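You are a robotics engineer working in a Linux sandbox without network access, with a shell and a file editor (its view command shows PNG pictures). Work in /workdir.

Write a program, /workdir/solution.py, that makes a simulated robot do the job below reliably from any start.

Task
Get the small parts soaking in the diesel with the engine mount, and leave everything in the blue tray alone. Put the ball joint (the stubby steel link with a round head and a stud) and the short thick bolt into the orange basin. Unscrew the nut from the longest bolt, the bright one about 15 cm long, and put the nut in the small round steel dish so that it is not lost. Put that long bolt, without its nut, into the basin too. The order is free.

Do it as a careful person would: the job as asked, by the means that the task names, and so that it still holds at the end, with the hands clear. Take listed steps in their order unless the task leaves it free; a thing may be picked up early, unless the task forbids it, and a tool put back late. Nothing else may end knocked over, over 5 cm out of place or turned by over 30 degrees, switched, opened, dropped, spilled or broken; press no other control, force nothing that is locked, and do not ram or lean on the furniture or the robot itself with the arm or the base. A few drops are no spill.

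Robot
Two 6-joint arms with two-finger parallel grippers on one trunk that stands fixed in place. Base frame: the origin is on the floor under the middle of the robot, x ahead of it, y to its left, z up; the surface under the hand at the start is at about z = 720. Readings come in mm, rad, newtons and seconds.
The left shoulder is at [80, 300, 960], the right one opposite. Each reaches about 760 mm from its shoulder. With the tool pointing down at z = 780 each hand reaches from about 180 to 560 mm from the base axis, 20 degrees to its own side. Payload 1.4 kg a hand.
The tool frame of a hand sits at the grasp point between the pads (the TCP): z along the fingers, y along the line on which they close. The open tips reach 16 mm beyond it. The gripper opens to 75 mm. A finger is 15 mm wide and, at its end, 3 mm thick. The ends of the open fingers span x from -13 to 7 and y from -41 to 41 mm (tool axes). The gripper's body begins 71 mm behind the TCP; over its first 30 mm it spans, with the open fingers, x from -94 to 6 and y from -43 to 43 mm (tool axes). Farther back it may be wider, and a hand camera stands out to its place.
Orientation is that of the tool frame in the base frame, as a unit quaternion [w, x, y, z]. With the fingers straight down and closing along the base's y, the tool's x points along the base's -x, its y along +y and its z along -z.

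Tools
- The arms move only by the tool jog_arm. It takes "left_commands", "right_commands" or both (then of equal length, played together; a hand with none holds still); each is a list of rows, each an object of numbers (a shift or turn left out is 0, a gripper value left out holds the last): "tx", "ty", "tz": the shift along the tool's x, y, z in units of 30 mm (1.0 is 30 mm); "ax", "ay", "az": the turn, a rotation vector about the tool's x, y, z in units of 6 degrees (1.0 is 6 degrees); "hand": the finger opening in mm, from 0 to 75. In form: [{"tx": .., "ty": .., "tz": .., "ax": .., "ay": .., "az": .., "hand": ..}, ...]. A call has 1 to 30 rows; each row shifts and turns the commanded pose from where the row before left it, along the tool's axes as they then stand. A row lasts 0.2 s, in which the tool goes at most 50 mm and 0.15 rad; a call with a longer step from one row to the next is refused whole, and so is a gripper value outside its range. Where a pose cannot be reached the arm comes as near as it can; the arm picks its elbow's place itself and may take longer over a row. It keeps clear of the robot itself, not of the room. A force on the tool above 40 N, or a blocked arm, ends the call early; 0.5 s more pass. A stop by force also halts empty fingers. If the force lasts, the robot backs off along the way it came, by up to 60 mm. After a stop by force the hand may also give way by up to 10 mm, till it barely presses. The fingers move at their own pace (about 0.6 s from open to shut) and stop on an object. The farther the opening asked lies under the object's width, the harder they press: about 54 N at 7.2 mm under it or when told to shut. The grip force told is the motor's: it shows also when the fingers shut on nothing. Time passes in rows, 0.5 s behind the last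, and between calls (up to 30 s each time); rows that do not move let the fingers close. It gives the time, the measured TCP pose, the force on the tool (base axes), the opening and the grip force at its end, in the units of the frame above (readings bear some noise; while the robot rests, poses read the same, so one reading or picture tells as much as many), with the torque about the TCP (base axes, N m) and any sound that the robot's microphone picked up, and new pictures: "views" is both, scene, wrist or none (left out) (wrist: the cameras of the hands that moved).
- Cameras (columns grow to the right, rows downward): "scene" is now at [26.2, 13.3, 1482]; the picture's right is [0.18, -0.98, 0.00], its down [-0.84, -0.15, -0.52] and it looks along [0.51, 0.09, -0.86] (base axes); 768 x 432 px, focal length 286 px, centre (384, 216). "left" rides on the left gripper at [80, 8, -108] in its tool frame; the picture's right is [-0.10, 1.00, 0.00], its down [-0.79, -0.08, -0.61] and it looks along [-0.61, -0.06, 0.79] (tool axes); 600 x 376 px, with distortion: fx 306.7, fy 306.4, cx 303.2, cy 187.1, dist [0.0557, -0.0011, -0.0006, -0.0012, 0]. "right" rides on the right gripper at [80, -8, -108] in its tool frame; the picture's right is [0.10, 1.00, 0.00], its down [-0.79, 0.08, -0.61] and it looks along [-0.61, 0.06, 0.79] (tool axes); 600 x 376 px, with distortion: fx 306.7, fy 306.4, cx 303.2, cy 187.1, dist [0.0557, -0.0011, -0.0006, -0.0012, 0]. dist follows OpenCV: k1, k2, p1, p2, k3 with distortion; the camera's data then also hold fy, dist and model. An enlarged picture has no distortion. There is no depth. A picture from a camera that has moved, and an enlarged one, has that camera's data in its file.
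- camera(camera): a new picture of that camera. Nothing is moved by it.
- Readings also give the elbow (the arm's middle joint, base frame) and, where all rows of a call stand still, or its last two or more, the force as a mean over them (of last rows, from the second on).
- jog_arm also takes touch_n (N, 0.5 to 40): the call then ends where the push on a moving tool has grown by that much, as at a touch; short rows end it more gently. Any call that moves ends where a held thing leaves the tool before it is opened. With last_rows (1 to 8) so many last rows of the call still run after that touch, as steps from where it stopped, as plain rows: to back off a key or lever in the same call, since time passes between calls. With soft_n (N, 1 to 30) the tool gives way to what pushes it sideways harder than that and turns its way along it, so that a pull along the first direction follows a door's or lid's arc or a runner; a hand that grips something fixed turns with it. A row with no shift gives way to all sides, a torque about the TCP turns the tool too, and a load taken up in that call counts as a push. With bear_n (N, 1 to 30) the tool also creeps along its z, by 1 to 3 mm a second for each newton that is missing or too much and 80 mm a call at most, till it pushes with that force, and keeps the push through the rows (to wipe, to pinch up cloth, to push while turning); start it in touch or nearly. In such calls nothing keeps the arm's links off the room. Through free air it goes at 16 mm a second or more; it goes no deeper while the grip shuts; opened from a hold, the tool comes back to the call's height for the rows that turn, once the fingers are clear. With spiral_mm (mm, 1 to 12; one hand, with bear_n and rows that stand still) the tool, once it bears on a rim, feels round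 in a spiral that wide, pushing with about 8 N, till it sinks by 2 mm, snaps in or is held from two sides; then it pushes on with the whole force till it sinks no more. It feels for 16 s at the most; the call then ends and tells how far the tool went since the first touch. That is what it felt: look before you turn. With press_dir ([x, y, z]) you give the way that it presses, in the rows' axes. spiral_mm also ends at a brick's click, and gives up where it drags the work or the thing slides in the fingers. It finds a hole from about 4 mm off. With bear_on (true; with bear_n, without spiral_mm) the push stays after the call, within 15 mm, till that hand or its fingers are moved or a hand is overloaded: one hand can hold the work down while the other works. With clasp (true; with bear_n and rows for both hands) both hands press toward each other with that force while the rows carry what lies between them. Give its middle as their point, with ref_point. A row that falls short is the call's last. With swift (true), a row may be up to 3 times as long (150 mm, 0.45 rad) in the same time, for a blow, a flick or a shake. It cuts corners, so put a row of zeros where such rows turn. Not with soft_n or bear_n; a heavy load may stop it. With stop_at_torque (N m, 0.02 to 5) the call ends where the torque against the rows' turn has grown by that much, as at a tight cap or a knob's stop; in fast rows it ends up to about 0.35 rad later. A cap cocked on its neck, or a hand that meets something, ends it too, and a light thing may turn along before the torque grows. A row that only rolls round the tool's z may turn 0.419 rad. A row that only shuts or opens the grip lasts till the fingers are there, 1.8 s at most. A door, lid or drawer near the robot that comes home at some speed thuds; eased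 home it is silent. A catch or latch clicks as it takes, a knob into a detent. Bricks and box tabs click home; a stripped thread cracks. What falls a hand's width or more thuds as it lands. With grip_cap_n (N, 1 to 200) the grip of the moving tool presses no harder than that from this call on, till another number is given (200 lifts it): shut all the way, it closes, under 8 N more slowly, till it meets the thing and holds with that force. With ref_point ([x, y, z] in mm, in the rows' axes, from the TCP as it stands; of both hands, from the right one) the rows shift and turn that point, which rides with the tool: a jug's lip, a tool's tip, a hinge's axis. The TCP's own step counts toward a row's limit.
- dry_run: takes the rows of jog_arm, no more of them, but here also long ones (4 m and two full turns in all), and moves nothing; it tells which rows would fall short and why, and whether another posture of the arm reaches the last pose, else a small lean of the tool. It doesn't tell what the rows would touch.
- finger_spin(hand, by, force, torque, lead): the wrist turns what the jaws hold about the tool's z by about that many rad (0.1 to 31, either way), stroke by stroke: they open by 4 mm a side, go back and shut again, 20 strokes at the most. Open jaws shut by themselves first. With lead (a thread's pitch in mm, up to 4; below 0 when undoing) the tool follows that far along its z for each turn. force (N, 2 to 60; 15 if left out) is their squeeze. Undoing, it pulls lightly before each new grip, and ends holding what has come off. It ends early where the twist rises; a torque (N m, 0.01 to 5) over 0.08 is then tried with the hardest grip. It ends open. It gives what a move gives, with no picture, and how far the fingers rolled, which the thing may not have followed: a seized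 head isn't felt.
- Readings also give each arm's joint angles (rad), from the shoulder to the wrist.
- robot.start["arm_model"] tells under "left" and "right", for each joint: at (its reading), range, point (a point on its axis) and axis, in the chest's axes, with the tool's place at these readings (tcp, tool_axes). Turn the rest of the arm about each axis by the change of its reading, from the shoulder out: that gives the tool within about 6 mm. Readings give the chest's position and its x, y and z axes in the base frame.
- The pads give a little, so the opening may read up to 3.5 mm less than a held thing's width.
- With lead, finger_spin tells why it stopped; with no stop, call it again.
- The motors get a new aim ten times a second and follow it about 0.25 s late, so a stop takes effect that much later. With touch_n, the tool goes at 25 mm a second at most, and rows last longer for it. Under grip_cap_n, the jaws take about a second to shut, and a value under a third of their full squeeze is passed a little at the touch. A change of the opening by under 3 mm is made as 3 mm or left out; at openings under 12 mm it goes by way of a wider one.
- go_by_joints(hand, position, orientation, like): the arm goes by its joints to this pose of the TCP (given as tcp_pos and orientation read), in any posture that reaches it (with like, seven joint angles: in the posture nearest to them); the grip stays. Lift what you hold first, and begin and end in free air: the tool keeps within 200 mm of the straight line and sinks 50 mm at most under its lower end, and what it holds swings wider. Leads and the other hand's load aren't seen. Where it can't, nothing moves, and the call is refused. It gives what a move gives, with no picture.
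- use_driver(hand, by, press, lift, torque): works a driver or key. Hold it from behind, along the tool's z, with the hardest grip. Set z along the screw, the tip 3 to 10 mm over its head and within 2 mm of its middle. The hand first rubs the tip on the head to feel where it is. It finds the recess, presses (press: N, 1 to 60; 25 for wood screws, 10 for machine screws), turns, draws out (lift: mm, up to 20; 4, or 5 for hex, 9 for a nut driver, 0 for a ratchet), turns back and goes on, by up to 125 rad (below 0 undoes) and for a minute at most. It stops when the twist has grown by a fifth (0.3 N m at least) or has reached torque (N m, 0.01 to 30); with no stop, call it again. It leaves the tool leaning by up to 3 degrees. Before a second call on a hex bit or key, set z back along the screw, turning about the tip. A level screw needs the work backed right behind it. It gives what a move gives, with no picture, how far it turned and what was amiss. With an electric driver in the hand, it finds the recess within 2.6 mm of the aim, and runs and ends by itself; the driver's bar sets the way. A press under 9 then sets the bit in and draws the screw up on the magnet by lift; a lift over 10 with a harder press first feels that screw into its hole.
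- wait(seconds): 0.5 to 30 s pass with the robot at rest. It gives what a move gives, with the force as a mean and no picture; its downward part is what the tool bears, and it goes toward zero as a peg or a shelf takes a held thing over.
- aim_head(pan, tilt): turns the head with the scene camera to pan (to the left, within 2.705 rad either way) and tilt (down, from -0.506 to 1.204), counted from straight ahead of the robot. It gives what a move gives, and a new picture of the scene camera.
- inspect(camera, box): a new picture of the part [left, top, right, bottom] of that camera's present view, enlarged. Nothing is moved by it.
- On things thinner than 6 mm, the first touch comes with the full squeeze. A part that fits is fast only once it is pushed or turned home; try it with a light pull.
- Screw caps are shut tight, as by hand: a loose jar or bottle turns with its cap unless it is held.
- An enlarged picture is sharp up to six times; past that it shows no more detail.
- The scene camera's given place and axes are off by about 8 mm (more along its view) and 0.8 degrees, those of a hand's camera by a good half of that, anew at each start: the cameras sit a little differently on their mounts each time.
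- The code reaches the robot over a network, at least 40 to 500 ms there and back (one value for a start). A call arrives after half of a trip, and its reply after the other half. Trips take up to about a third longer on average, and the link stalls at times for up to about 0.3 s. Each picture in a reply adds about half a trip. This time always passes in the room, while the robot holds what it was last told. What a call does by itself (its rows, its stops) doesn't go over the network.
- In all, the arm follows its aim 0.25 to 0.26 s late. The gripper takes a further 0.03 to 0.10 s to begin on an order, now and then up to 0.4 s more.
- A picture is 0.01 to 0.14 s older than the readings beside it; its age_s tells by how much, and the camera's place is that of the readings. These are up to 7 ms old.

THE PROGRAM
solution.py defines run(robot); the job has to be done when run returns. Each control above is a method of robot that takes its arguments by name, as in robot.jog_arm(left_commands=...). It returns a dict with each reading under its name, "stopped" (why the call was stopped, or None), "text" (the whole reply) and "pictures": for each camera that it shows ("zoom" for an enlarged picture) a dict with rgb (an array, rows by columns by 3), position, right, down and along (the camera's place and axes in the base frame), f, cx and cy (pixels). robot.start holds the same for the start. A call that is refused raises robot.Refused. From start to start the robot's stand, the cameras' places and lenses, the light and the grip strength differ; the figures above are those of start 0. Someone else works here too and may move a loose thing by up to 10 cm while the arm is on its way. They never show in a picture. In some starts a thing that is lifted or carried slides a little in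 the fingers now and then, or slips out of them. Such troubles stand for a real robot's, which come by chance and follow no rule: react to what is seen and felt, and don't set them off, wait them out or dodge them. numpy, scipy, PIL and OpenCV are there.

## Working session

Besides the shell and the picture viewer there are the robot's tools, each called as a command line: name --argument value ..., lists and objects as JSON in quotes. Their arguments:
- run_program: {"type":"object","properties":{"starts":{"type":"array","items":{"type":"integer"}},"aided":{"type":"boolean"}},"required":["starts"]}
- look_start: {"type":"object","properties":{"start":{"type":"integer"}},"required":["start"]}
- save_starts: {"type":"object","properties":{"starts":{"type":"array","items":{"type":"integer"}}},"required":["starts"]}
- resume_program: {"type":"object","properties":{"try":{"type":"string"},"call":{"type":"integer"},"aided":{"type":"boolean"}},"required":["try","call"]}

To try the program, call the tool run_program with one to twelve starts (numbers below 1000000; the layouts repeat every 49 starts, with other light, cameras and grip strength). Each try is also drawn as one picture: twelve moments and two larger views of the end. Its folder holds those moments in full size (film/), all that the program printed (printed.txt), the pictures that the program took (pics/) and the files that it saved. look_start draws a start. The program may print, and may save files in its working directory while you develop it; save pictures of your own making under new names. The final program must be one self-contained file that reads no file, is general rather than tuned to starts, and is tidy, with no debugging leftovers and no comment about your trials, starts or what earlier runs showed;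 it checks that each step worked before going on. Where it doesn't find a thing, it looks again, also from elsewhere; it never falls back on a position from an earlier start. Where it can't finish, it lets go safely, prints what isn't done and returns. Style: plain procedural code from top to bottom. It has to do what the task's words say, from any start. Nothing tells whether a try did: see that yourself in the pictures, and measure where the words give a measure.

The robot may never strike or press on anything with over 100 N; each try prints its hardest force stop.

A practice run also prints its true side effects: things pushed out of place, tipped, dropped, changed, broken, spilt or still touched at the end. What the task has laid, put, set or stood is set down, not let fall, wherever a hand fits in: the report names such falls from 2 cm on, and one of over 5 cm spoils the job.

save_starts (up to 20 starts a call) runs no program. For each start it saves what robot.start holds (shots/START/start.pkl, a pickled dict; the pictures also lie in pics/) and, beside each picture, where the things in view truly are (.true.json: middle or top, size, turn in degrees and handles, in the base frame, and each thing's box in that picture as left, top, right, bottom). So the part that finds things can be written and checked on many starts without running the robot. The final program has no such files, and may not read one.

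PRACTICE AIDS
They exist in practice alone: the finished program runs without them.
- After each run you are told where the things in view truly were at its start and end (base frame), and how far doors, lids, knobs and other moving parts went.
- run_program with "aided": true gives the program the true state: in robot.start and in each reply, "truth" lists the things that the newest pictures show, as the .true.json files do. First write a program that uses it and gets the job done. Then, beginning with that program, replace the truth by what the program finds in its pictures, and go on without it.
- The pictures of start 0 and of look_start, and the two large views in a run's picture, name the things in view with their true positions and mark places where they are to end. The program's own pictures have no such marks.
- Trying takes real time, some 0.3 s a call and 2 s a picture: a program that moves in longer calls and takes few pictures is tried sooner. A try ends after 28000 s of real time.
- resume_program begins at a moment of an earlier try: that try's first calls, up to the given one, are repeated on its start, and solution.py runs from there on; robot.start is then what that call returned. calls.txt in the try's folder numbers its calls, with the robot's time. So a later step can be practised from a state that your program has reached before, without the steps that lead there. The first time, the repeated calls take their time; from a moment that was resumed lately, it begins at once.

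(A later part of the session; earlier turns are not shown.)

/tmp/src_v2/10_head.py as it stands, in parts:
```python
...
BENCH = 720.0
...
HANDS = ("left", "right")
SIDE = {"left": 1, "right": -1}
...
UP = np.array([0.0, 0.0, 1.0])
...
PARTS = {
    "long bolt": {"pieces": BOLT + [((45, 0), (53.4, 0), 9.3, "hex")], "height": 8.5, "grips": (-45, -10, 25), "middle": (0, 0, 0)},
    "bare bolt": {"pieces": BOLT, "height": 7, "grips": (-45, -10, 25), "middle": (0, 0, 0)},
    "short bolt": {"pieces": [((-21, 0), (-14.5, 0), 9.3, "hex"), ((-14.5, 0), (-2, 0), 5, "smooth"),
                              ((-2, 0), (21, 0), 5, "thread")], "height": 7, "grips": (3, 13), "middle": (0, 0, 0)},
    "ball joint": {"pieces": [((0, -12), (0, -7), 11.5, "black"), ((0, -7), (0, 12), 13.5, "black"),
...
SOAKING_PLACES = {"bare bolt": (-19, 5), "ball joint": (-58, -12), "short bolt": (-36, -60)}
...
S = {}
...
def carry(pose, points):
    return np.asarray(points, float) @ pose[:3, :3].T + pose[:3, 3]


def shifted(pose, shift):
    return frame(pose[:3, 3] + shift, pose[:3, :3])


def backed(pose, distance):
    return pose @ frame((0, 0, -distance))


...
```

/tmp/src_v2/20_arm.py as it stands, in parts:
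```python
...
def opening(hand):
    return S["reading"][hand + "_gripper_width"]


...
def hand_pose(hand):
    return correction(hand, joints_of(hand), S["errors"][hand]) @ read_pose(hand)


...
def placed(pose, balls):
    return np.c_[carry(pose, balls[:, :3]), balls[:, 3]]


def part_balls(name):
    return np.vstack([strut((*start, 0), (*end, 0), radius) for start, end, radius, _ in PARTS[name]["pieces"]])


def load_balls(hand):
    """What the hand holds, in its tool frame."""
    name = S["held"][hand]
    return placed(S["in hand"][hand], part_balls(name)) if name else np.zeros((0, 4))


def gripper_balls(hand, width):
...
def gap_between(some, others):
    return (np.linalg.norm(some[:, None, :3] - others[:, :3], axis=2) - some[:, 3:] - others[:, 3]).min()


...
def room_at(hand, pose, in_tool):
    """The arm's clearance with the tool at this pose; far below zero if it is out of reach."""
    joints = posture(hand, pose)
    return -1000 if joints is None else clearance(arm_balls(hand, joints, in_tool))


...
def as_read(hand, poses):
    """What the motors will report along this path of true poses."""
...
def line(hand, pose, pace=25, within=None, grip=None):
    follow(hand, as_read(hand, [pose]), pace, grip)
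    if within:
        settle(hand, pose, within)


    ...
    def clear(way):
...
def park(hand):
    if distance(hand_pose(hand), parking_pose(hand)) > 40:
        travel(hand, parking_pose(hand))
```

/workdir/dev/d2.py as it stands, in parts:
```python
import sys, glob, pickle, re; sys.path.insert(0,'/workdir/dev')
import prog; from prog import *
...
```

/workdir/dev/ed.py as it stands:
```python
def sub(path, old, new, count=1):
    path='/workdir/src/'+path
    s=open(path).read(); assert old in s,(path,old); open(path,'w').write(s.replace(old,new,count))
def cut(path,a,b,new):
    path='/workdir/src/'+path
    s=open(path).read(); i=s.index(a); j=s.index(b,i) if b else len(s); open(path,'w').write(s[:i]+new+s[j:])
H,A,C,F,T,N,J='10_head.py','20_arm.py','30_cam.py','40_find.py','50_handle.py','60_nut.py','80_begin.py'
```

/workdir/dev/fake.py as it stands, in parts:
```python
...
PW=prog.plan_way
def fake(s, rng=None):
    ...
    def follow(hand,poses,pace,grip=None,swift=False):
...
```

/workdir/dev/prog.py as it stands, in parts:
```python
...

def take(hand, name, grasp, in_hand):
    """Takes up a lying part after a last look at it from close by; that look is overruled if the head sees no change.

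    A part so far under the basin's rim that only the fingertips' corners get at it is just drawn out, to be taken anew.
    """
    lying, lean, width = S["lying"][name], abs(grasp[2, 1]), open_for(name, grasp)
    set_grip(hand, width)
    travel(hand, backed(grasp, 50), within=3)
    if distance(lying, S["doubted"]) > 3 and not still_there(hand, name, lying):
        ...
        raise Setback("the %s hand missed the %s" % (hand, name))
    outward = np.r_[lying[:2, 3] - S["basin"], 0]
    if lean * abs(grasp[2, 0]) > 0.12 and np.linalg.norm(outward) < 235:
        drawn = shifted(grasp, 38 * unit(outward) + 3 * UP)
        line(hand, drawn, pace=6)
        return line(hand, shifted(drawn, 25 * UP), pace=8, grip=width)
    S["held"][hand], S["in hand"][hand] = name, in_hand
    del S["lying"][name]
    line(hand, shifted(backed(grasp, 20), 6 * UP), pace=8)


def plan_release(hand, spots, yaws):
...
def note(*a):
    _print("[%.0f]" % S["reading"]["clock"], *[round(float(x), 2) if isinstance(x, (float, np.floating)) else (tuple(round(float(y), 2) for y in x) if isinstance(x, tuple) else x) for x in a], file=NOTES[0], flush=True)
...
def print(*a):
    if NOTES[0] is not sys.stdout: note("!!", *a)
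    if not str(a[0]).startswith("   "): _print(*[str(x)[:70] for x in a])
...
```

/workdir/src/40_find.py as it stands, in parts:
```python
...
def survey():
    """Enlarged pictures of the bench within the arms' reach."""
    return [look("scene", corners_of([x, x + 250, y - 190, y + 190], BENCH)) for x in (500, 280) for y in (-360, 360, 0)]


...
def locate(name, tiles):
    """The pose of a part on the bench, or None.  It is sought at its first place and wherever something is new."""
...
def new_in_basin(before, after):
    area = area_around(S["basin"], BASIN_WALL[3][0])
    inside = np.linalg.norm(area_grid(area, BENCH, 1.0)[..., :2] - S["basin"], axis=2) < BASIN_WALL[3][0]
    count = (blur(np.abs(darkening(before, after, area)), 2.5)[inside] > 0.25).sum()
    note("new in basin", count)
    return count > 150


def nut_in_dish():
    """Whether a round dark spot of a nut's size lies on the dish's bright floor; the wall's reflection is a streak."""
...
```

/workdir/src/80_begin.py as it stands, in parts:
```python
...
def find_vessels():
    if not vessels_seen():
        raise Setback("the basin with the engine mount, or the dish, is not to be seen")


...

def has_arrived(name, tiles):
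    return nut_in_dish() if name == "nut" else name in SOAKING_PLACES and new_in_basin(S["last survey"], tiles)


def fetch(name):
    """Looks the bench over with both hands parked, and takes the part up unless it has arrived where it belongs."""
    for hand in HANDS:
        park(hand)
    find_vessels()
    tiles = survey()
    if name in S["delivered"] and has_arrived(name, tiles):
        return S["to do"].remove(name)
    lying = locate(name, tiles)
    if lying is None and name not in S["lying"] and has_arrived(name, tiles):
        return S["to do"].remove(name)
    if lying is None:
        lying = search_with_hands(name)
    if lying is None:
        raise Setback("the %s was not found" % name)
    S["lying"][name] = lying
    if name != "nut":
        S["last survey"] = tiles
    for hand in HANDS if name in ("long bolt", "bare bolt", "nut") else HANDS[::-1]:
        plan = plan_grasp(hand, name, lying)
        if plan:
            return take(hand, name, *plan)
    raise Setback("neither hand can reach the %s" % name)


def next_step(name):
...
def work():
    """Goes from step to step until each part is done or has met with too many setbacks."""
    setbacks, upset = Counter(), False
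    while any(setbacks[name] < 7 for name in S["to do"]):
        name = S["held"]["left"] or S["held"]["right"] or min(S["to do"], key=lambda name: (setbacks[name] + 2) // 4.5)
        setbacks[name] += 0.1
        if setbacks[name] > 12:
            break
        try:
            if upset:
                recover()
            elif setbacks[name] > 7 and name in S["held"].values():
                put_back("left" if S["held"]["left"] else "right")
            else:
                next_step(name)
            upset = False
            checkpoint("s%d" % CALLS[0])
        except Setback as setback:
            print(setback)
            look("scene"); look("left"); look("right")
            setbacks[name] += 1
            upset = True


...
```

run_program --starts '[200,201,202,203,204,205,206,207,208,209,210,211]'

```text
start 200: the program ran to its end; ended at 689 s after 377 calls; force stops 0; side effects: short bolt on the floor; picture: runs/035_start200/film.png
truly, at the start (base frame, mm): ball joint middle [456.0, -353.0, 730.0], turned -90.0 degrees; wash basin middle [640.0, -100.0, 789.0], turned -90.0 degrees; thick short bolt middle [389.0, -270.0, 727.0], turned -90.0 degrees; longest bolt middle [427.0, 170.0, 728.0], turned -90.0 degrees; ball stud middle [479.0, -384.0, 732.0], turned to -0.0 degrees (shut 0.0, open 22.0); bolt nut middle [378.0, 170.0, 728.0], turned -90.0 degrees; wash rag middle [599.0, -191.0, 733.0], its own corners [[570.0, -219.0, 750.0], [632.0, -220.0, 740.0], [629.0, -161.0, 724.0], [568.0, -160.0, 729.0]], 96% lying open; steel parts dish middle [670.0, 220.0, 741.0], turned -90.0 degrees; emery paper middle [578.0, -73.0, 734.0], its own corners [[570.0, -102.0, 724.0], [609.0, -70.0, 724.0], [583.0,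 -43.0, 724.0], [545.0, -76.0, 730.0]], 83% lying open; engine mount middle [687.0, -97.0, 793.0], turned 120.0 degrees; stud nut middle [680.0, -60.0, 832.0], turned 120.0 degrees; mount bracket middle [650.0, 596.0, 745.0], turned -90.0 degrees
truly, at the end (base frame, mm): ball joint middle [617.0, -144.0, 734.0], turned -155.0 degrees; wash basin middle [640.0, -100.0, 789.0], turned -90.0 degrees; longest bolt middle [625.0, -123.0, 731.0], turned 29.0 degrees; mount bracket middle [650.0, 596.0, 745.0], turned -90.0 degrees
truly, parts that move: ball stud turns from 0 (shut) to 22 (open) degrees: -0 at the start, -0 to -0 on the way, -0 at the end
the right hand was stopped: stopped in row 8 (right hand): the held thing left the tool; the commanded pose is now the measured one
the short bolt has slipped from the right hand
the short bolt was not found
All done.

start 201: the program ran to its end; ended at 848 s after 411 calls; force stops 0; side effects: none; picture: runs/035_start201/film.png
truly, at the start (base frame, mm): ball joint middle [456.0, -303.0, 730.0], turned -90.0 degrees; wash basin middle [640.0, -50.0, 789.0], turned -90.0 degrees; thick short bolt middle [389.0, -220.0, 727.0], turned -90.0 degrees; longest bolt middle [427.0, 220.0, 728.0], turned -90.0 degrees; ball stud middle [479.0, -334.0, 732.0], turned to -0.0 degrees (shut 0.0, open 22.0); bolt nut middle [378.0, 220.0, 728.0], turned -90.0 degrees; wash rag middle [599.0, -141.0, 733.0], its own corners [[570.0, -169.0, 750.0], [632.0, -170.0, 740.0], [629.0, -111.0, 724.0], [568.0, -110.0, 729.0]], 96% lying open; steel parts dish middle [670.0, 270.0, 741.0], turned -90.0 degrees; emery paper middle [578.0, -23.0, 734.0], its own corners [[570.0, -52.0, 724.0], [609.0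, -20.0, 724.0], [583.0, 7.0, 724.0], [545.0, -26.0, 730.0]], 83% lying open; engine mount middle [687.0, -47.0, 793.0], turned 120.0 degrees; stud nut middle [680.0, -10.0, 832.0], turned 120.0 degrees; mount bracket middle [650.0, 646.0, 745.0], turned -90.0 degrees
truly, at the end (base frame, mm): ball joint middle [596.0, -116.0, 737.0], turned 27.0 degrees; wash basin middle [644.0, -48.0, 789.0], turned -89.0 degrees; thick short bolt middle [647.0, -127.0, 734.0], turned -122.0 degrees; longest bolt middle [626.0, -74.0, 731.0], turned 43.0 degrees; mount bracket middle [650.0, 646.0, 745.0], turned -90.0 degrees
truly, parts that move: ball stud turns from 0 (shut) to 22 (open) degrees: -0 at the start, -0 to -0 on the way, -0 at the end
the short bolt is not where it was
All done.

start 202: the program ran to its end; ended at 914 s after 406 calls; force stops 0; side effects: none; picture: runs/035_start202/film.png
truly, at the start (base frame, mm): ball joint middle [406.0, -353.0, 730.0], turned -90.0 degrees; wash basin middle [590.0, -100.0, 789.0], turned -90.0 degrees; thick short bolt middle [339.0, -270.0, 727.0], turned -90.0 degrees; longest bolt middle [377.0, 170.0, 728.0], turned -90.0 degrees; ball stud middle [429.0, -384.0, 732.0], turned to -0.0 degrees (shut 0.0, open 22.0); bolt nut middle [328.0, 170.0, 728.0], turned -90.0 degrees; wash rag middle [549.0, -191.0, 733.0], its own corners [[520.0, -219.0, 750.0], [582.0, -220.0, 740.0], [579.0, -161.0, 724.0], [518.0, -160.0, 729.0]], 96% lying open; steel parts dish middle [620.0, 220.0, 741.0], turned -90.0 degrees; emery paper middle [528.0, -73.0, 734.0], its own corners [[520.0, -102.0, 724.0], [559.0, -70.0, 724.0], [533.0, -43.0, 724.0], [495.0, -76.0, 730.0]], 83% lying open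; engine mount middle [637.0, -97.0, 793.0], turned 120.0 degrees; stud nut middle [630.0, -60.0, 832.0], turned 120.0 degrees; mount bracket middle [600.0, 596.0, 745.0], turned -90.0 degrees
truly, at the end (base frame, mm): ball joint middle [545.0, -165.0, 737.0], turned 22.0 degrees; wash basin middle [590.0, -100.0, 789.0], turned -90.0 degrees; mount bracket middle [600.0, 596.0, 745.0], turned -90.0 degrees
truly, parts that move: ball stud turns from 0 (shut) to 22 (open) degrees: -0 at the start, -0 to -0 on the way, -0 at the end
All done.

start 203: the program ran to its end; ended at 895 s after 374 calls; force stops 0; side effects: none; picture: runs/035_start203/film.png
truly, at the start (base frame, mm): ball joint middle [456.0, -253.0, 730.0], turned -90.0 degrees; wash basin middle [640.0, 0.0, 789.0], turned -90.0 degrees; thick short bolt middle [389.0, -170.0, 727.0], turned -90.0 degrees; longest bolt middle [427.0, 270.0, 728.0], turned -90.0 degrees; bolt nut middle [378.0, 270.0, 728.0], turned -90.0 degrees; ball stud middle [479.0, -284.0, 732.0], turned to -0.0 degrees (shut 0.0, open 22.0); steel parts dish middle [670.0, 320.0, 741.0], turned -90.0 degrees; wash rag middle [599.0, -91.0, 733.0], its own corners [[570.0, -119.0, 750.0], [632.0, -120.0, 740.0], [629.0, -61.0, 724.0], [568.0, -60.0, 729.0]], 96% lying open; emery paper middle [578.0, 27.0, 734.0], its own corners [[570.0, -2.0, 724.0], [609.0, 30.0, 724.0], [583.0, 57.0, 724.0], [545.0, 24.0, 730.0]], 83% lying open; engine mount middle [687.0, 3.0, 793.0], turned 120.0 degrees
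truly, at the end (base frame, mm): ball joint middle [600.0, -66.0, 735.0], turned 38.0 degrees; wash basin middle [640.0, 0.0, 789.0], turned -90.0 degrees; thick short bolt middle [648.0, -93.0, 736.0], turned -79.0 degrees; longest bolt middle [622.0, -20.0, 731.0], turned -156.0 degrees; mount bracket middle [650.0, 696.0, 745.0], turned -90.0 degrees
truly, parts that move: ball stud turns from 0 (shut) to 22 (open) degrees: -0 at the start, -0 to -0 on the way, -0 at the end
All done.

start 204: the program ran to its end; ended at 843 s after 438 calls; force stops 0; side effects: none; picture: runs/035_start204/film.png
truly, at the start (base frame, mm): ball joint middle [406.0, -303.0, 730.0], turned -90.0 degrees; wash basin middle [590.0, -50.0, 789.0], turned -90.0 degrees; thick short bolt middle [339.0, -220.0, 727.0], turned -90.0 degrees; longest bolt middle [377.0, 220.0, 728.0], turned -90.0 degrees; ball stud middle [429.0, -334.0, 732.0], turned to -0.0 degrees (shut 0.0, open 22.0); wash rag middle [549.0, -141.0, 733.0], its own corners [[520.0, -169.0, 750.0], [582.0, -170.0, 740.0], [579.0, -111.0, 724.0], [518.0, -110.0, 729.0]], 96% lying open; steel parts dish middle [620.0, 270.0, 741.0], turned -90.0 degrees; emery paper middle [528.0, -23.0, 734.0], its own corners [[520.0, -52.0, 724.0], [559.0, -20.0, 724.0], [533.0, 7.0, 724.0], [495.0, -26.0, 730.0]], 83% lying open; engine mount middle [637.0, -47.0, 793.0], turned 120.0 degrees; stud nut middle [630.0, -10.0, 832.0], turned 120.0 degrees; mount bracket middle [600.0, 646.0, 745.0], turned -90.0 degrees
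truly, at the end (base frame, mm): ball joint middle [542.0, -109.0, 735.0], turned 35.0 degrees; wash basin middle [592.0, -49.0, 789.0], turned -91.0 degrees; longest bolt middle [571.0, -75.0, 732.0], turned -147.0 degrees; mount bracket middle [600.0, 646.0, 745.0], turned -90.0 degrees
truly, parts that move: ball stud turns from 0 (shut) to 22 (open) degrees: -0 at the start, -0 to 0.2 on the way, 0.2 at the end
the short bolt is not where it was
the short bolt is not where it was
All done.

start 205: the program ran to its end; ended at 794 s after 431 calls; force stops 0; side effects: none; picture: runs/035_start205/film.png
truly, at the start (base frame, mm): ball joint middle [506.0, -303.0, 730.0], turned -90.0 degrees; wash basin middle [690.0, -50.0, 789.0], turned -90.0 degrees; thick short bolt middle [439.0, -220.0, 727.0], turned -90.0 degrees; longest bolt middle [477.0, 220.0, 728.0], turned -90.0 degrees; bolt nut middle [428.0, 220.0, 728.0], turned -90.0 degrees; ball stud middle [529.0, -334.0, 732.0], turned to -0.0 degrees (shut 0.0, open 22.0); wash rag middle [649.0, -141.0, 733.0], its own corners [[620.0, -169.0, 750.0], [682.0, -170.0, 740.0], [679.0, -111.0, 724.0], [618.0, -110.0, 729.0]], 96% lying open; steel parts dish middle [720.0, 270.0, 741.0], turned -90.0 degrees; emery paper middle [628.0, -23.0, 734.0], its own corners [[620.0, -52.0, 724.0], [659.0, -20.0, 724.0], [633.0, 7.0, 724.0], [595.0, -26.0, 730.0]], 83% lying open; engine mount middle [737.0, -47.0, 793.0], turned 120.0 degrees
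truly, at the end (base frame, mm): ball joint middle [645.0, -111.0, 736.0], turned 26.0 degrees; wash basin middle [690.0, -50.0, 789.0], turned -90.0 degrees; thick short bolt middle [698.0, -133.0, 734.0], turned -141.0 degrees; longest bolt middle [673.0, -73.0, 731.0], turned -145.0 degrees
truly, parts that move: ball stud turns from 0 (shut) to 22 (open) degrees: -0 at the start, -0 to -0 on the way, -0 at the end
the right hand was stopped: stopped in row 6 (right hand): the held thing left the tool; the commanded pose is now the measured one
the short bolt has slipped from the right hand
All done.

start 206: the program ran to its end; ended at 739 s after 369 calls; force stops 0; side effects: none; picture: runs/035_start206/film.png
truly, at the start (base frame, mm): ball joint middle [456.0, -353.0, 730.0], turned -90.0 degrees; wash basin middle [640.0, -100.0, 789.0], turned -90.0 degrees; thick short bolt middle [389.0, -270.0, 727.0], turned -90.0 degrees; longest bolt middle [427.0, 170.0, 728.0], turned -90.0 degrees; ball stud middle [479.0, -384.0, 732.0], turned to -0.0 degrees (shut 0.0, open 22.0); bolt nut middle [378.0, 170.0, 728.0], turned -90.0 degrees; wash rag middle [599.0, -191.0, 733.0], its own corners [[570.0, -219.0, 750.0], [632.0, -220.0, 740.0], [629.0, -161.0, 724.0], [568.0, -160.0, 729.0]], 96% lying open; steel parts dish middle [670.0, 220.0, 741.0], turned -90.0 degrees; emery paper middle [578.0, -73.0, 734.0], its own corners [[570.0, -102.0, 724.0], [609.0, -70.0, 724.0], [583.0, -43.0, 724.0], [545.0, -76.0, 730.0]], 83% lying open; engine mount middle [687.0, -97.0, 793.0], turned 120.0 degrees; mount bracket middle [650.0, 596.0, 745.0], turned -90.0 degrees
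truly, at the end (base frame, mm): ball joint middle [595.0, -160.0, 736.0], turned 23.0 degrees; wash basin middle [640.0, -100.0, 789.0], turned -90.0 degrees; thick short bolt middle [642.0, -185.0, 734.0], turned -113.0 degrees; longest bolt middle [618.0, -125.0, 731.0], turned -143.0 degrees; mount bracket middle [650.0, 596.0, 745.0], turned -90.0 degrees
truly, parts that move: ball stud turns from 0 (shut) to 22 (open) degrees: -0 at the start, -0 to -0 on the way, -0 at the end
All done.

start 207: the program ran to its end; ended at 745 s after 392 calls; force stops 0; side effects: none; picture: runs/035_start207/film.png
truly, at the start (base frame, mm): ball joint middle [456.0, -303.0, 730.0], turned -90.0 degrees; wash basin middle [640.0, -50.0, 789.0], turned -90.0 degrees; thick short bolt middle [389.0, -220.0, 727.0], turned -90.0 degrees; longest bolt middle [427.0, 220.0, 728.0], turned -90.0 degrees; ball stud middle [479.0, -334.0, 732.0], turned to -0.0 degrees (shut 0.0, open 22.0); bolt nut middle [378.0, 220.0, 728.0], turned -90.0 degrees; wash rag middle [599.0, -141.0, 733.0], its own corners [[570.0, -169.0, 750.0], [632.0, -170.0, 740.0], [629.0, -111.0, 724.0], [568.0, -110.0, 729.0]], 96% lying open; steel parts dish middle [670.0, 270.0, 741.0], turned -90.0 degrees; emery paper middle [578.0, -23.0, 734.0], its own corners [[570.0, -52.0, 724.0], [609.0, -20.0, 724.0], [583.0, 7.0, 724.0], [545.0, -26.0, 730.0]], 83% lying open; engine mount middle [687.0, -47.0, 793.0], turned 120.0 degrees; stud nut middle [680.0, -10.0, 832.0], turned 120.0 degrees; mount bracket middle [650.0, 646.0, 745.0], turned -90.0 degrees
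truly, at the end (base frame, mm): ball joint middle [592.0, -113.0, 737.0], turned 25.0 degrees; wash basin middle [640.0, -50.0, 789.0], turned -90.0 degrees; thick short bolt middle [646.0, -132.0, 734.0], turned -118.0 degrees; longest bolt middle [626.0, -73.0, 731.0], turned 31.0 degrees; mount bracket middle [650.0, 646.0, 745.0], turned -90.0 degrees
truly, parts that move: ball stud turns from 0 (shut) to 22 (open) degrees: -0 at the start, -0 to -0 on the way, -0 at the end
All done.

start 208: the program ran to its end; ended at 745 s after 405 calls; force stops 0; side effects: none; picture: runs/035_start208/film.png
truly, at the start (base frame, mm): ball joint middle [406.0, -353.0, 730.0], turned -90.0 degrees; wash basin middle [590.0, -100.0, 789.0], turned -90.0 degrees; thick short bolt middle [339.0, -270.0, 727.0], turned -90.0 degrees; longest bolt middle [377.0, 170.0, 728.0], turned -90.0 degrees; ball stud middle [429.0, -384.0, 732.0], turned to -0.0 degrees (shut 0.0, open 22.0); bolt nut middle [328.0, 170.0, 728.0], turned -90.0 degrees; wash rag middle [549.0, -191.0, 733.0], its own corners [[520.0, -219.0, 750.0], [582.0, -220.0, 740.0], [579.0, -161.0, 724.0], [518.0, -160.0, 729.0]], 96% lying open; steel parts dish middle [620.0, 220.0, 741.0], turned -90.0 degrees; emery paper middle [528.0, -73.0, 734.0], its own corners [[520.0, -102.0, 724.0], [559.0, -70.0, 724.0], [533.0, -43.0, 724.0], [495.0, -76.0, 730.0]], 83% lying open; engine mount middle [637.0, -97.0, 793.0], turned 120.0 degrees; stud nut middle [630.0, -60.0, 832.0], turned 120.0 degrees; mount bracket middle [600.0, 596.0, 745.0], turned -90.0 degrees
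truly, at the end (base frame, mm): ball joint middle [546.0, -164.0, 737.0], turned 16.0 degrees; wash basin middle [590.0, -100.0, 789.0], turned -90.0 degrees; thick short bolt middle [598.0, -182.0, 734.0], turned -146.0 degrees; longest bolt middle [575.0, -126.0, 732.0], turned 31.0 degrees; mount bracket middle [600.0, 596.0, 745.0], turned -90.0 degrees
truly, parts that move: ball stud turns from 0 (shut) to 22 (open) degrees: -0 at the start, -0 to -0 on the way, 0 at the end
the short bolt is not where it was
All done.

start 209: the program ran to its end; ended at 762 s after 383 calls; force stops 0; side effects: none; picture: runs/035_start209/film.png
truly, at the start (base frame, mm): ball joint middle [456.0, -253.0, 730.0], turned -90.0 degrees; wash basin middle [640.0, 0.0, 789.0], turned -90.0 degrees; thick short bolt middle [389.0, -170.0, 727.0], turned -90.0 degrees; longest bolt middle [427.0, 270.0, 728.0], turned -90.0 degrees; bolt nut middle [378.0, 270.0, 728.0], turned -90.0 degrees; ball stud middle [479.0, -284.0, 732.0], turned to -0.0 degrees (shut 0.0, open 22.0); steel parts dish middle [670.0, 320.0, 741.0], turned -90.0 degrees; wash rag middle [599.0, -91.0, 733.0], its own corners [[570.0, -119.0, 750.0], [632.0, -120.0, 740.0], [629.0, -61.0, 724.0], [568.0, -60.0, 729.0]], 96% lying open; emery paper middle [578.0, 27.0, 734.0], its own corners [[570.0, -2.0, 724.0], [609.0, 30.0, 724.0], [583.0, 57.0, 724.0], [545.0, 24.0, 730.0]], 83% lying open; engine mount middle [687.0, 3.0, 793.0], turned 120.0 degrees
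truly, at the end (base frame, mm): ball joint middle [598.0, -65.0, 735.0], turned 43.0 degrees; wash basin middle [640.0, 0.0, 789.0], turned -90.0 degrees; longest bolt middle [619.0, -30.0, 732.0], turned -142.0 degrees; mount bracket middle [650.0, 696.0, 745.0], turned -90.0 degrees
truly, parts that move: ball stud turns from 0 (shut) to 22 (open) degrees: -0 at the start, -0 to -0 on the way, -0 at the end
All done.

start 210: the program ran to its end; ended at 726 s after 394 calls; force stops 0; side effects: none; picture: runs/035_start210/film.png
truly, at the start (base frame, mm): ball joint middle [406.0, -303.0, 730.0], turned -90.0 degrees; wash basin middle [590.0, -50.0, 789.0], turned -90.0 degrees; thick short bolt middle [339.0, -220.0, 727.0], turned -90.0 degrees; longest bolt middle [377.0, 220.0, 728.0], turned -90.0 degrees; ball stud middle [429.0, -334.0, 732.0], turned to -0.0 degrees (shut 0.0, open 22.0); bolt nut middle [328.0, 220.0, 728.0], turned -90.0 degrees; steel parts dish middle [620.0, 270.0, 741.0], turned -90.0 degrees; wash rag middle [549.0, -141.0, 733.0], its own corners [[520.0, -169.0, 750.0], [582.0, -170.0, 740.0], [579.0, -111.0, 724.0], [518.0, -110.0, 729.0]], 96% lying open; emery paper middle [528.0, -23.0, 734.0], its own corners [[520.0, -52.0, 724.0], [559.0, -20.0, 724.0], [533.0, 7.0, 724.0], [495.0, -26.0, 730.0]], 83% lying open; engine mount middle [637.0, -47.0, 793.0], turned 120.0 degrees; stud nut middle [630.0, -10.0, 832.0], turned 120.0 degrees; mount bracket middle [600.0, 646.0, 745.0], turned -90.0 degrees
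truly, at the end (base frame, mm): ball joint middle [544.0, -120.0, 738.0], turned 42.0 degrees; wash basin middle [590.0, -50.0, 789.0], turned -90.0 degrees; mount bracket middle [600.0, 646.0, 745.0], turned -90.0 degrees
truly, parts that move: ball stud turns from 0 (shut) to 22 (open) degrees: -0 at the start, -0 to -0 on the way, -0 at the end
All done.

start 211: the program ran to its end; ended at 762 s after 378 calls; force stops 0; side effects: none; picture: runs/035_start211/film.png
truly, at the start (base frame, mm): ball joint middle [506.0, -303.0, 730.0], turned -90.0 degrees; wash basin middle [690.0, -50.0, 789.0], turned -90.0 degrees; thick short bolt middle [439.0, -220.0, 727.0], turned -90.0 degrees; longest bolt middle [477.0, 220.0, 728.0], turned -90.0 degrees; bolt nut middle [428.0, 220.0, 728.0], turned -90.0 degrees; ball stud middle [529.0, -334.0, 732.0], turned to -0.0 degrees (shut 0.0, open 22.0); wash rag middle [649.0, -141.0, 733.0], its own corners [[620.0, -169.0, 750.0], [682.0, -170.0, 740.0], [679.0, -111.0, 724.0], [618.0, -110.0, 729.0]], 96% lying open; steel parts dish middle [720.0, 270.0, 741.0], turned -90.0 degrees; emery paper middle [628.0, -23.0, 734.0], its own corners [[620.0, -52.0, 724.0], [659.0, -20.0, 724.0], [633.0, 7.0, 724.0], [595.0, -26.0, 730.0]], 83% lying open; engine mount middle [737.0, -47.0, 793.0], turned 120.0 degrees
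truly, at the end (base frame, mm): ball joint middle [648.0, -111.0, 736.0], turned 23.0 degrees; wash basin middle [690.0, -50.0, 789.0], turned -90.0 degrees; thick short bolt middle [696.0, -131.0, 735.0], turned -144.0 degrees
truly, parts that move: ball stud turns from 0 (shut) to 22 (open) degrees: -0 at the start, -0 to -0 on the way, -0 at the end
All done.
```

```bash
cd /workdir; ls runs/035_start200/film runs/035_start200; grep -n "" runs/035_start200/calls.txt | sed -n '285,330p' | cut -d: -f2- | tr '\n' ';' | cut -c1-1500; python3 dev/endsheet.py 035
```

```text
runs/035_start200:
calls.txt
film
film.png
pics
printed.txt
solution.py

runs/035_start200/film:
00_0s.png
01_28s.png
02_58s.png
03_136s.png
04_198s.png
05_276s.png
06_343s.png
07_473s.png
08_587s.png
09_642s.png
10_669s.png
11_689s.png
285 589.7 s inspect;286 589.9 s inspect;287 590.0 s inspect;288 590.1 s inspect;289 590.2 s inspect;290 590.2 s inspect;291 590.3 s inspect;292 592.2 s jog_arm;293 596.6 s jog_arm;294 597.6 s jog_arm;295 598.6 s jog_arm;296 598.6 s camera;297 600.1 s jog_arm;298 601.1 s jog_arm;299 602.6 s jog_arm;300 603.6 s jog_arm;301 604.8 s jog_arm;302 606.3 s jog_arm;303 606.4 s camera;304 606.5 s inspect;305 613.8 s jog_arm;306 614.8 s jog_arm;307 617.0 s jog_arm;308 620.2 s jog_arm;309 620.2 s camera;310 620.3 s inspect;311 620.5 s inspect;312 620.8 s inspect;313 620.9 s inspect;314 621.0 s inspect;315 621.0 s inspect;316 621.1 s inspect;317 621.2 s inspect;318 625.0 s jog_arm;319 628.1 s jog_arm;320 628.2 s camera;321 631.4 s jog_arm;322 635.4 s jog_arm;323 637.4 s jog_arm;324 637.5 s camera;325 639.5 s jog_arm;326 642.4 s camera;327 642.5 s inspect;328 642.8 s inspect;329 643.0 s inspect;330 643.1 s inspect;
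```

View /workdir/runs/035_start200/film.png

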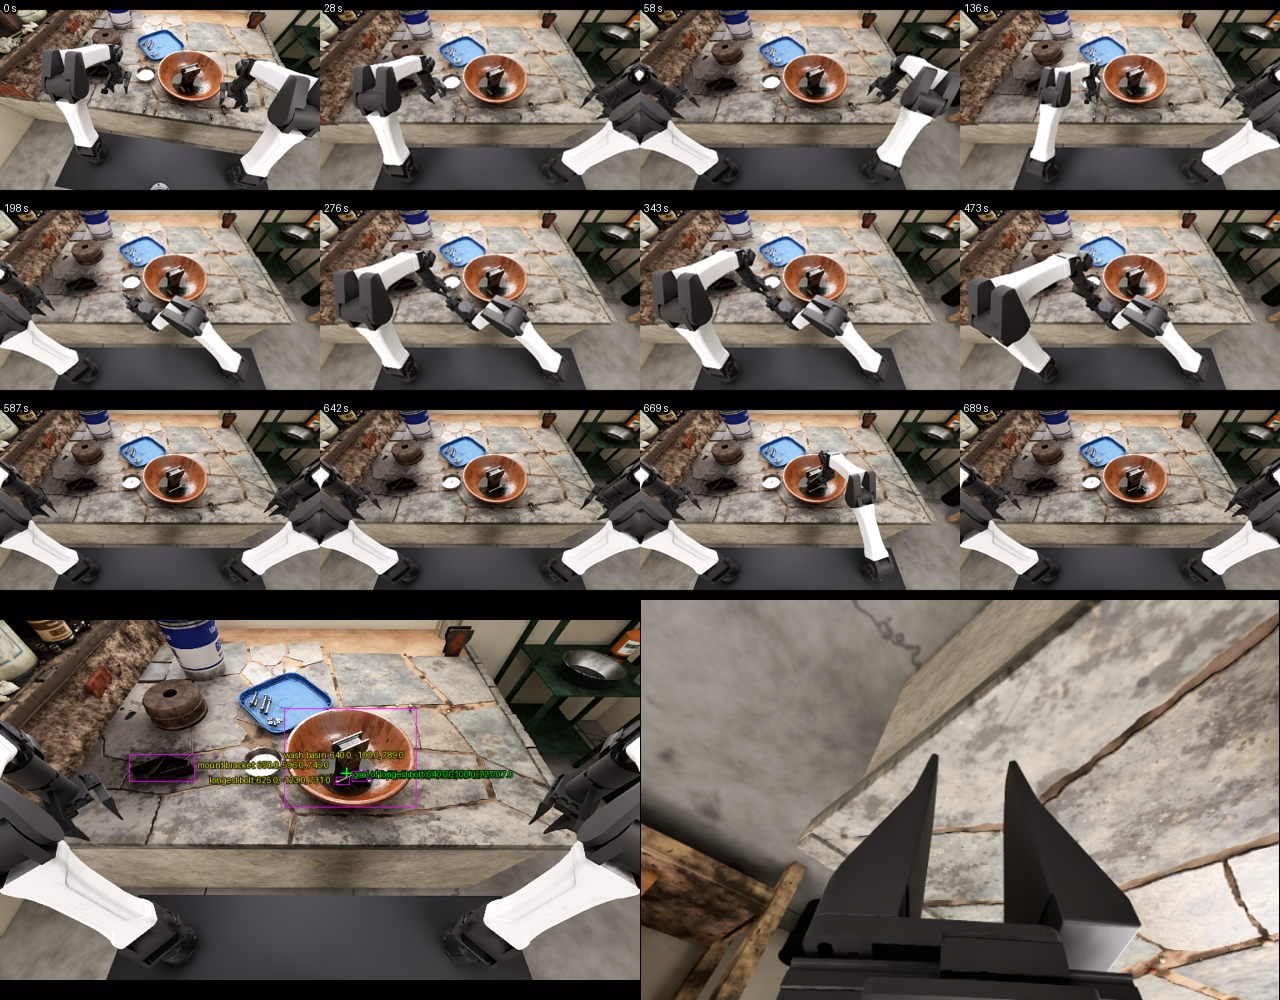

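View /tmp/end.png

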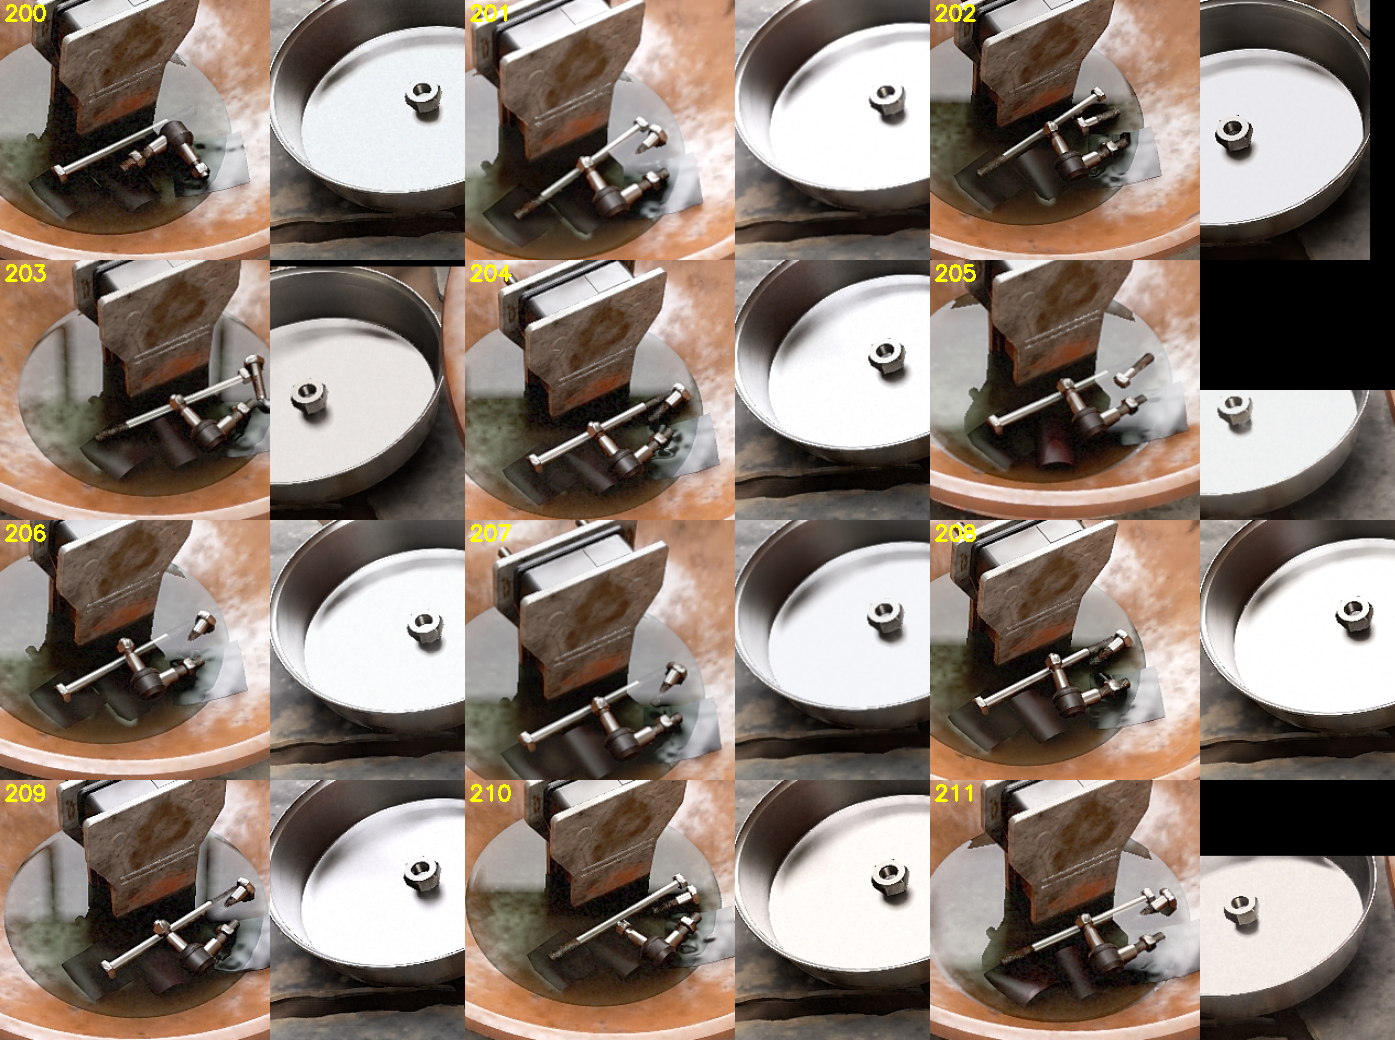

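```bash
cd /workdir; cat > /tmp/e.py <<'EOF'
import sys; sys.path.insert(0,'/workdir/dev')
from ed import *
cut(J,'def has_arrived(name, tiles):','''    if lying is None:
        lying = search_with_hands''','''def has_arrived(name, tiles):
    """Whether the nut lies in the dish, or another part has come into the basin since the last look at it."""
    if name == "nut":
        return nut_in_dish()
    before, S["last survey"] = S["last survey"], tiles
    return name in SOAKING_PLACES and new_in_basin(before, tiles)


def fetch(name):
    """Looks the bench over with both hands parked, and takes the part up unless it has arrived where it belongs."""
    for hand in HANDS:
        park(hand)
    find_vessels()
    tiles = survey()
    arrived = has_arrived(name, tiles) and name not in S["lying"]
    lying = None if arrived and name in S["delivered"] else locate(name, tiles)
    S["delivered"].discard(name)
    if lying is None and arrived:
        return S["to do"].remove(name)
''')
sub(J,'''    if name != "nut":
        S["last survey"] = tiles
''','')
sub(J,'''        name = S["held"]["left"] or S["held"]["right"] or min(S["to do"], key=lambda name: (setbacks[name] + 2) // 4.5)
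''','''        name = S["held"]["left"] or S["held"]["right"] or min(
            S["to do"], key=lambda name: (name not in S["delivered"], (setbacks[name] + 2) // 4.5))
''')
sub(T,'''    line(hand, shifted(backed(grasp, 20), 6 * UP), pace=8)
''','''    line(hand, shifted(backed(grasp, 20), 6 * UP), pace=8)
    carry_inward(hand)
''')
sub(T,'''def take(hand, name, grasp, in_hand):''','''def carry_inward(hand):
    """Takes a load from near the bench's edge low round the basin's side, so that it is lifted high over the bench alone."""
    start, in_tool = hand_pose(hand), np.vstack([gripper_balls(hand, opening(hand)), load_balls(hand)])
    others = [placed(pose, part_balls(other)) for other, pose in S["lying"].items()]
    needed = min(20, room_at(hand, start, in_tool) - 2)
    for aside, height in product((340, 400), (65, 90)):
        way = np.r_[S["basin"] + [-130, aside * SIDE[hand]], BENCH + height] - start[:3, 3]
        path = [shifted(start, way * part ** np.array([2, 1, 0.5])) for part in np.linspace(0.1, 1, 10)]
        if way[0] > 65 and all(room_at(hand, pose, in_tool) > needed for pose in path):
            if all(gap_between(placed(pose, in_tool), other) > 12 for pose, other in product(path, others)):
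                note("inward", aside, height, way)
                return follow(hand, as_read(hand, path), 45)


def take(hand, name, grasp, in_hand):''')
EOF
python3 /tmp/e.py; sed -n '/^def has_arrived/,/^def next_step/p' src/80_begin.py; dev/build.sh dev/full.py; cat dev/full.py
cat > dev/g2.py <<'EOF'
from fake import *
import fake as F
s=int(sys.argv[1]); name=sys.argv[2]
out=[]
prog.note=lambda *a: out.append(a)
for r,a in [(0,0)]+[(90,a) for a in (-120,-90,-45,0,60,90,110)]+[(25,180)]:
    b,W=fake(s)
    track=[]
    f0=prog.follow
    def f(hand,poses,pace,grip=None,swift=False):
        poses=list(poses)
        if S['held'][hand]: track.extend(carry(p@S['in hand'][hand],PARTS[name]['middle']) for p in poses)
        f0(hand,poses,pace,grip,swift)
    prog.follow=f; prog.plan_way=PW
    W[name]=shifted(W[name],(r*np.cos(np.radians(a)),r*np.sin(np.radians(a)),0)); S['lying']=dict(W); del S['lying']['long bolt']; S['to do']=[name]
    if name=='ball joint': del S['lying']['short bolt']
    out.clear(); err=''; t=time.time()
    try:
        next_step(name); next_step(name)
    except Setback as e: err=str(e)+' '+str(S['held']['right'])
    T=np.array(track)-[b[0]-292,b[1],720]
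    print(r,a,[o[1:3] for o in out if o[0]=='inward'],'edge at heights',[(h,round(T[T[:,2]>h,0].min())) for h in (20,40,60,100,150)],'top',round(T[:,2].max()),len(T),[o[2] for o in out if o[0]=='travel'],err,round(time.time()-t))
EOF
cd dev; (python3 g2.py 0 "short bolt" > /tmp/a.txt 2>&1; python3 g2.py 2 "short bolt" >> /tmp/a.txt 2>&1) & (python3 g2.py 1 "short bolt" > /tmp/b.txt 2>&1; python3 g2.py 1 "ball joint" >> /tmp/b.txt 2>&1); wait; cat /tmp/a.txt /tmp/b.txt
```

```text
def has_arrived(name, tiles):
    """Whether the nut lies in the dish, or another part has come into the basin since the last look at it."""
    if name == "nut":
        return nut_in_dish()
    before, S["last survey"] = S["last survey"], tiles
    return name in SOAKING_PLACES and new_in_basin(before, tiles)


def fetch(name):
    """Looks the bench over with both hands parked, and takes the part up unless it has arrived where it belongs."""
    for hand in HANDS:
        park(hand)
    find_vessels()
    tiles = survey()
    arrived = has_arrived(name, tiles) and name not in S["lying"]
    lying = None if arrived and name in S["delivered"] else locate(name, tiles)
    S["delivered"].discard(name)
    if lying is None and arrived:
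        return S["to do"].remove(name)
    if lying is None:
        lying = search_with_hands(name)
    if lying is None:
        raise Setback("the %s was not found" % name)
    S["lying"][name] = lying
    for hand in HANDS if name in ("long bolt", "bare bolt", "nut") else HANDS[::-1]:
        plan = plan_grasp(hand, name, lying)
        if plan:
            return take(hand, name, *plan)
    raise Setback("neither hand can reach the %s" % name)


def next_step(name):
def trial(robot): real_run(robot)
0 0 [(340, 65)] edge at heights [(20, 33), (40, 38), (60, 169), (100, 183), (150, 218)] top 221 42 []  4
90 -120 [(340, 65)] edge at heights [(20, -4), (40, 3), (60, 160), (100, 160), (150, 169)] top 216 46 []  2
90 -90 [(340, 65)] edge at heights [(20, 41), (40, 46), (60, 160), (100, 160), (150, 169)] top 216 46 []  2
90 -45 [(340, 90)] edge at heights [(20, 100), (40, 101), (60, 111), (100, 186), (150, 214)] top 270 41 []  3
90 0 [] edge at heights [(20, 117), (40, 117), (60, 120), (100, 120), (150, 120)] top 235 50 [45]  6
90 60 [(340, 65)] edge at heights [(20, 71), (40, 80), (60, 169), (100, 192), (150, 238)] top 276 46 []  5
90 90 [(340, 65)] edge at heights [(20, 32), (40, 44), (60, 175), (100, 191), (150, 215)] top 263 46 []  5
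90 110 [(340, 65)] edge at heights [(20, 6), (40, 13), (60, 172), (100, 196), (150, 219)] top 270 45 []  4
25 180 [(340, 65)] edge at heights [(20, 12), (40, 18), (60, 174), (100, 200), (150, 227)] top 270 41 []  4
0 0 [(340, 65)] edge at heights [(20, 33), (40, 38), (60, 169), (100, 183), (150, 219)] top 221 42 []  5
90 -120 [(340, 65)] edge at heights [(20, -4), (40, -2), (60, 161), (100, 161), (150, 173)] top 224 46 []  3
90 -90 [(340, 65)] edge at heights [(20, 41), (40, 42), (60, 161), (100, 161), (150, 173)] top 224 46 []  3
90 -45 [(340, 90)] edge at heights [(20, 100), (40, 101), (60, 111), (100, 162), (150, 162)] top 218 47 []  3
90 0 [] edge at heights [(20, 117), (40, 123), (60, 135), (100, 139), (150, 139)] top 240 51 [45]  6
90 60 [(340, 65)] edge at heights [(20, 71), (40, 80), (60, 178), (100, 190), (150, 242)] top 276 49 [45]  6
90 90 [(340, 65)] edge at heights [(20, 32), (40, 44), (60, 169), (100, 170), (150, 183)] top 214 50 []  4
90 110 [(340, 65)] edge at heights [(20, 6), (40, 13), (60, 167), (100, 167), (150, 168)] top 218 51 []  4
25 180 [(340, 65)] edge at heights [(20, 12), (40, 18), (60, 167), (100, 167), (150, 171)] top 218 48 []  4
0 0 [(340, 65)] edge at heights [(20, 33), (40, 38), (60, 170), (100, 179), (150, 193)] top 242 41 []  5
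90 -120 [(340, 65)] edge at heights [(20, -4), (40, -2), (60, 168), (100, 177), (150, 194)] top 250 45 []  3
90 -90 [(340, 65)] edge at heights [(20, 41), (40, 42), (60, 168), (100, 177), (150, 194)] top 250 45 []  3
90 -45 [(340, 90)] edge at heights [(20, 101), (40, 101), (60, 111), (100, 167), (150, 182)] top 234 40 []  3
90 0 [] edge at heights [(20, 117), (40, 117), (60, 125), (100, 141), (150, 151)] top 254 50 [45]  7
90 60 [(340, 65)] edge at heights [(20, 71), (40, 80), (60, 178), (100, 190), (150, 231)] top 251 49 []  6
90 90 [(340, 65)] edge at heights [(20, 27), (40, 40), (60, 167), (100, 180), (150, 223)] top 251 43 []  6
90 110 [(340, 65)] edge at heights [(20, 2), (40, 9), (60, 170), (100, 179), (150, 193)] top 242 41 []  5
25 180 [(340, 65)] edge at heights [(20, 12), (40, 18), (60, 171), (100, 182), (150, 188)] top 262 41 []  5
0 0 [(340, 65)] edge at heights [(20, 113), (40, 114), (60, 187), (100, 191), (150, 205)] top 260 49 []  3
90 -120 [(340, 65)] edge at heights [(20, 68), (40, 69), (60, 187), (100, 191), (150, 205)] top 260 49 []  3
90 -90 [(340, 65)] edge at heights [(20, 113), (40, 114), (60, 187), (100, 191), (150, 205)] top 260 49 []  3
90 -45 [] edge at heights [(20, 177), (40, 177), (60, 177), (100, 186), (150, 186)] top 234 43 []  4
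90 0 [] edge at heights [(20, 199), (40, 199), (60, 199), (100, 210), (150, 210)] top 236 37 []  3
Traceback (most recent call last):
  File "/workdir/dev/g2.py", line 21, in <module>
    T=np.array(track)-[b[0]-292,b[1],720]
      ~~~~~~~~~~~~~~~^~~~~~~~~~~~~~~~~~~~
ValueError: operands could not be broadcast together with shapes (0,) (3,) 
```

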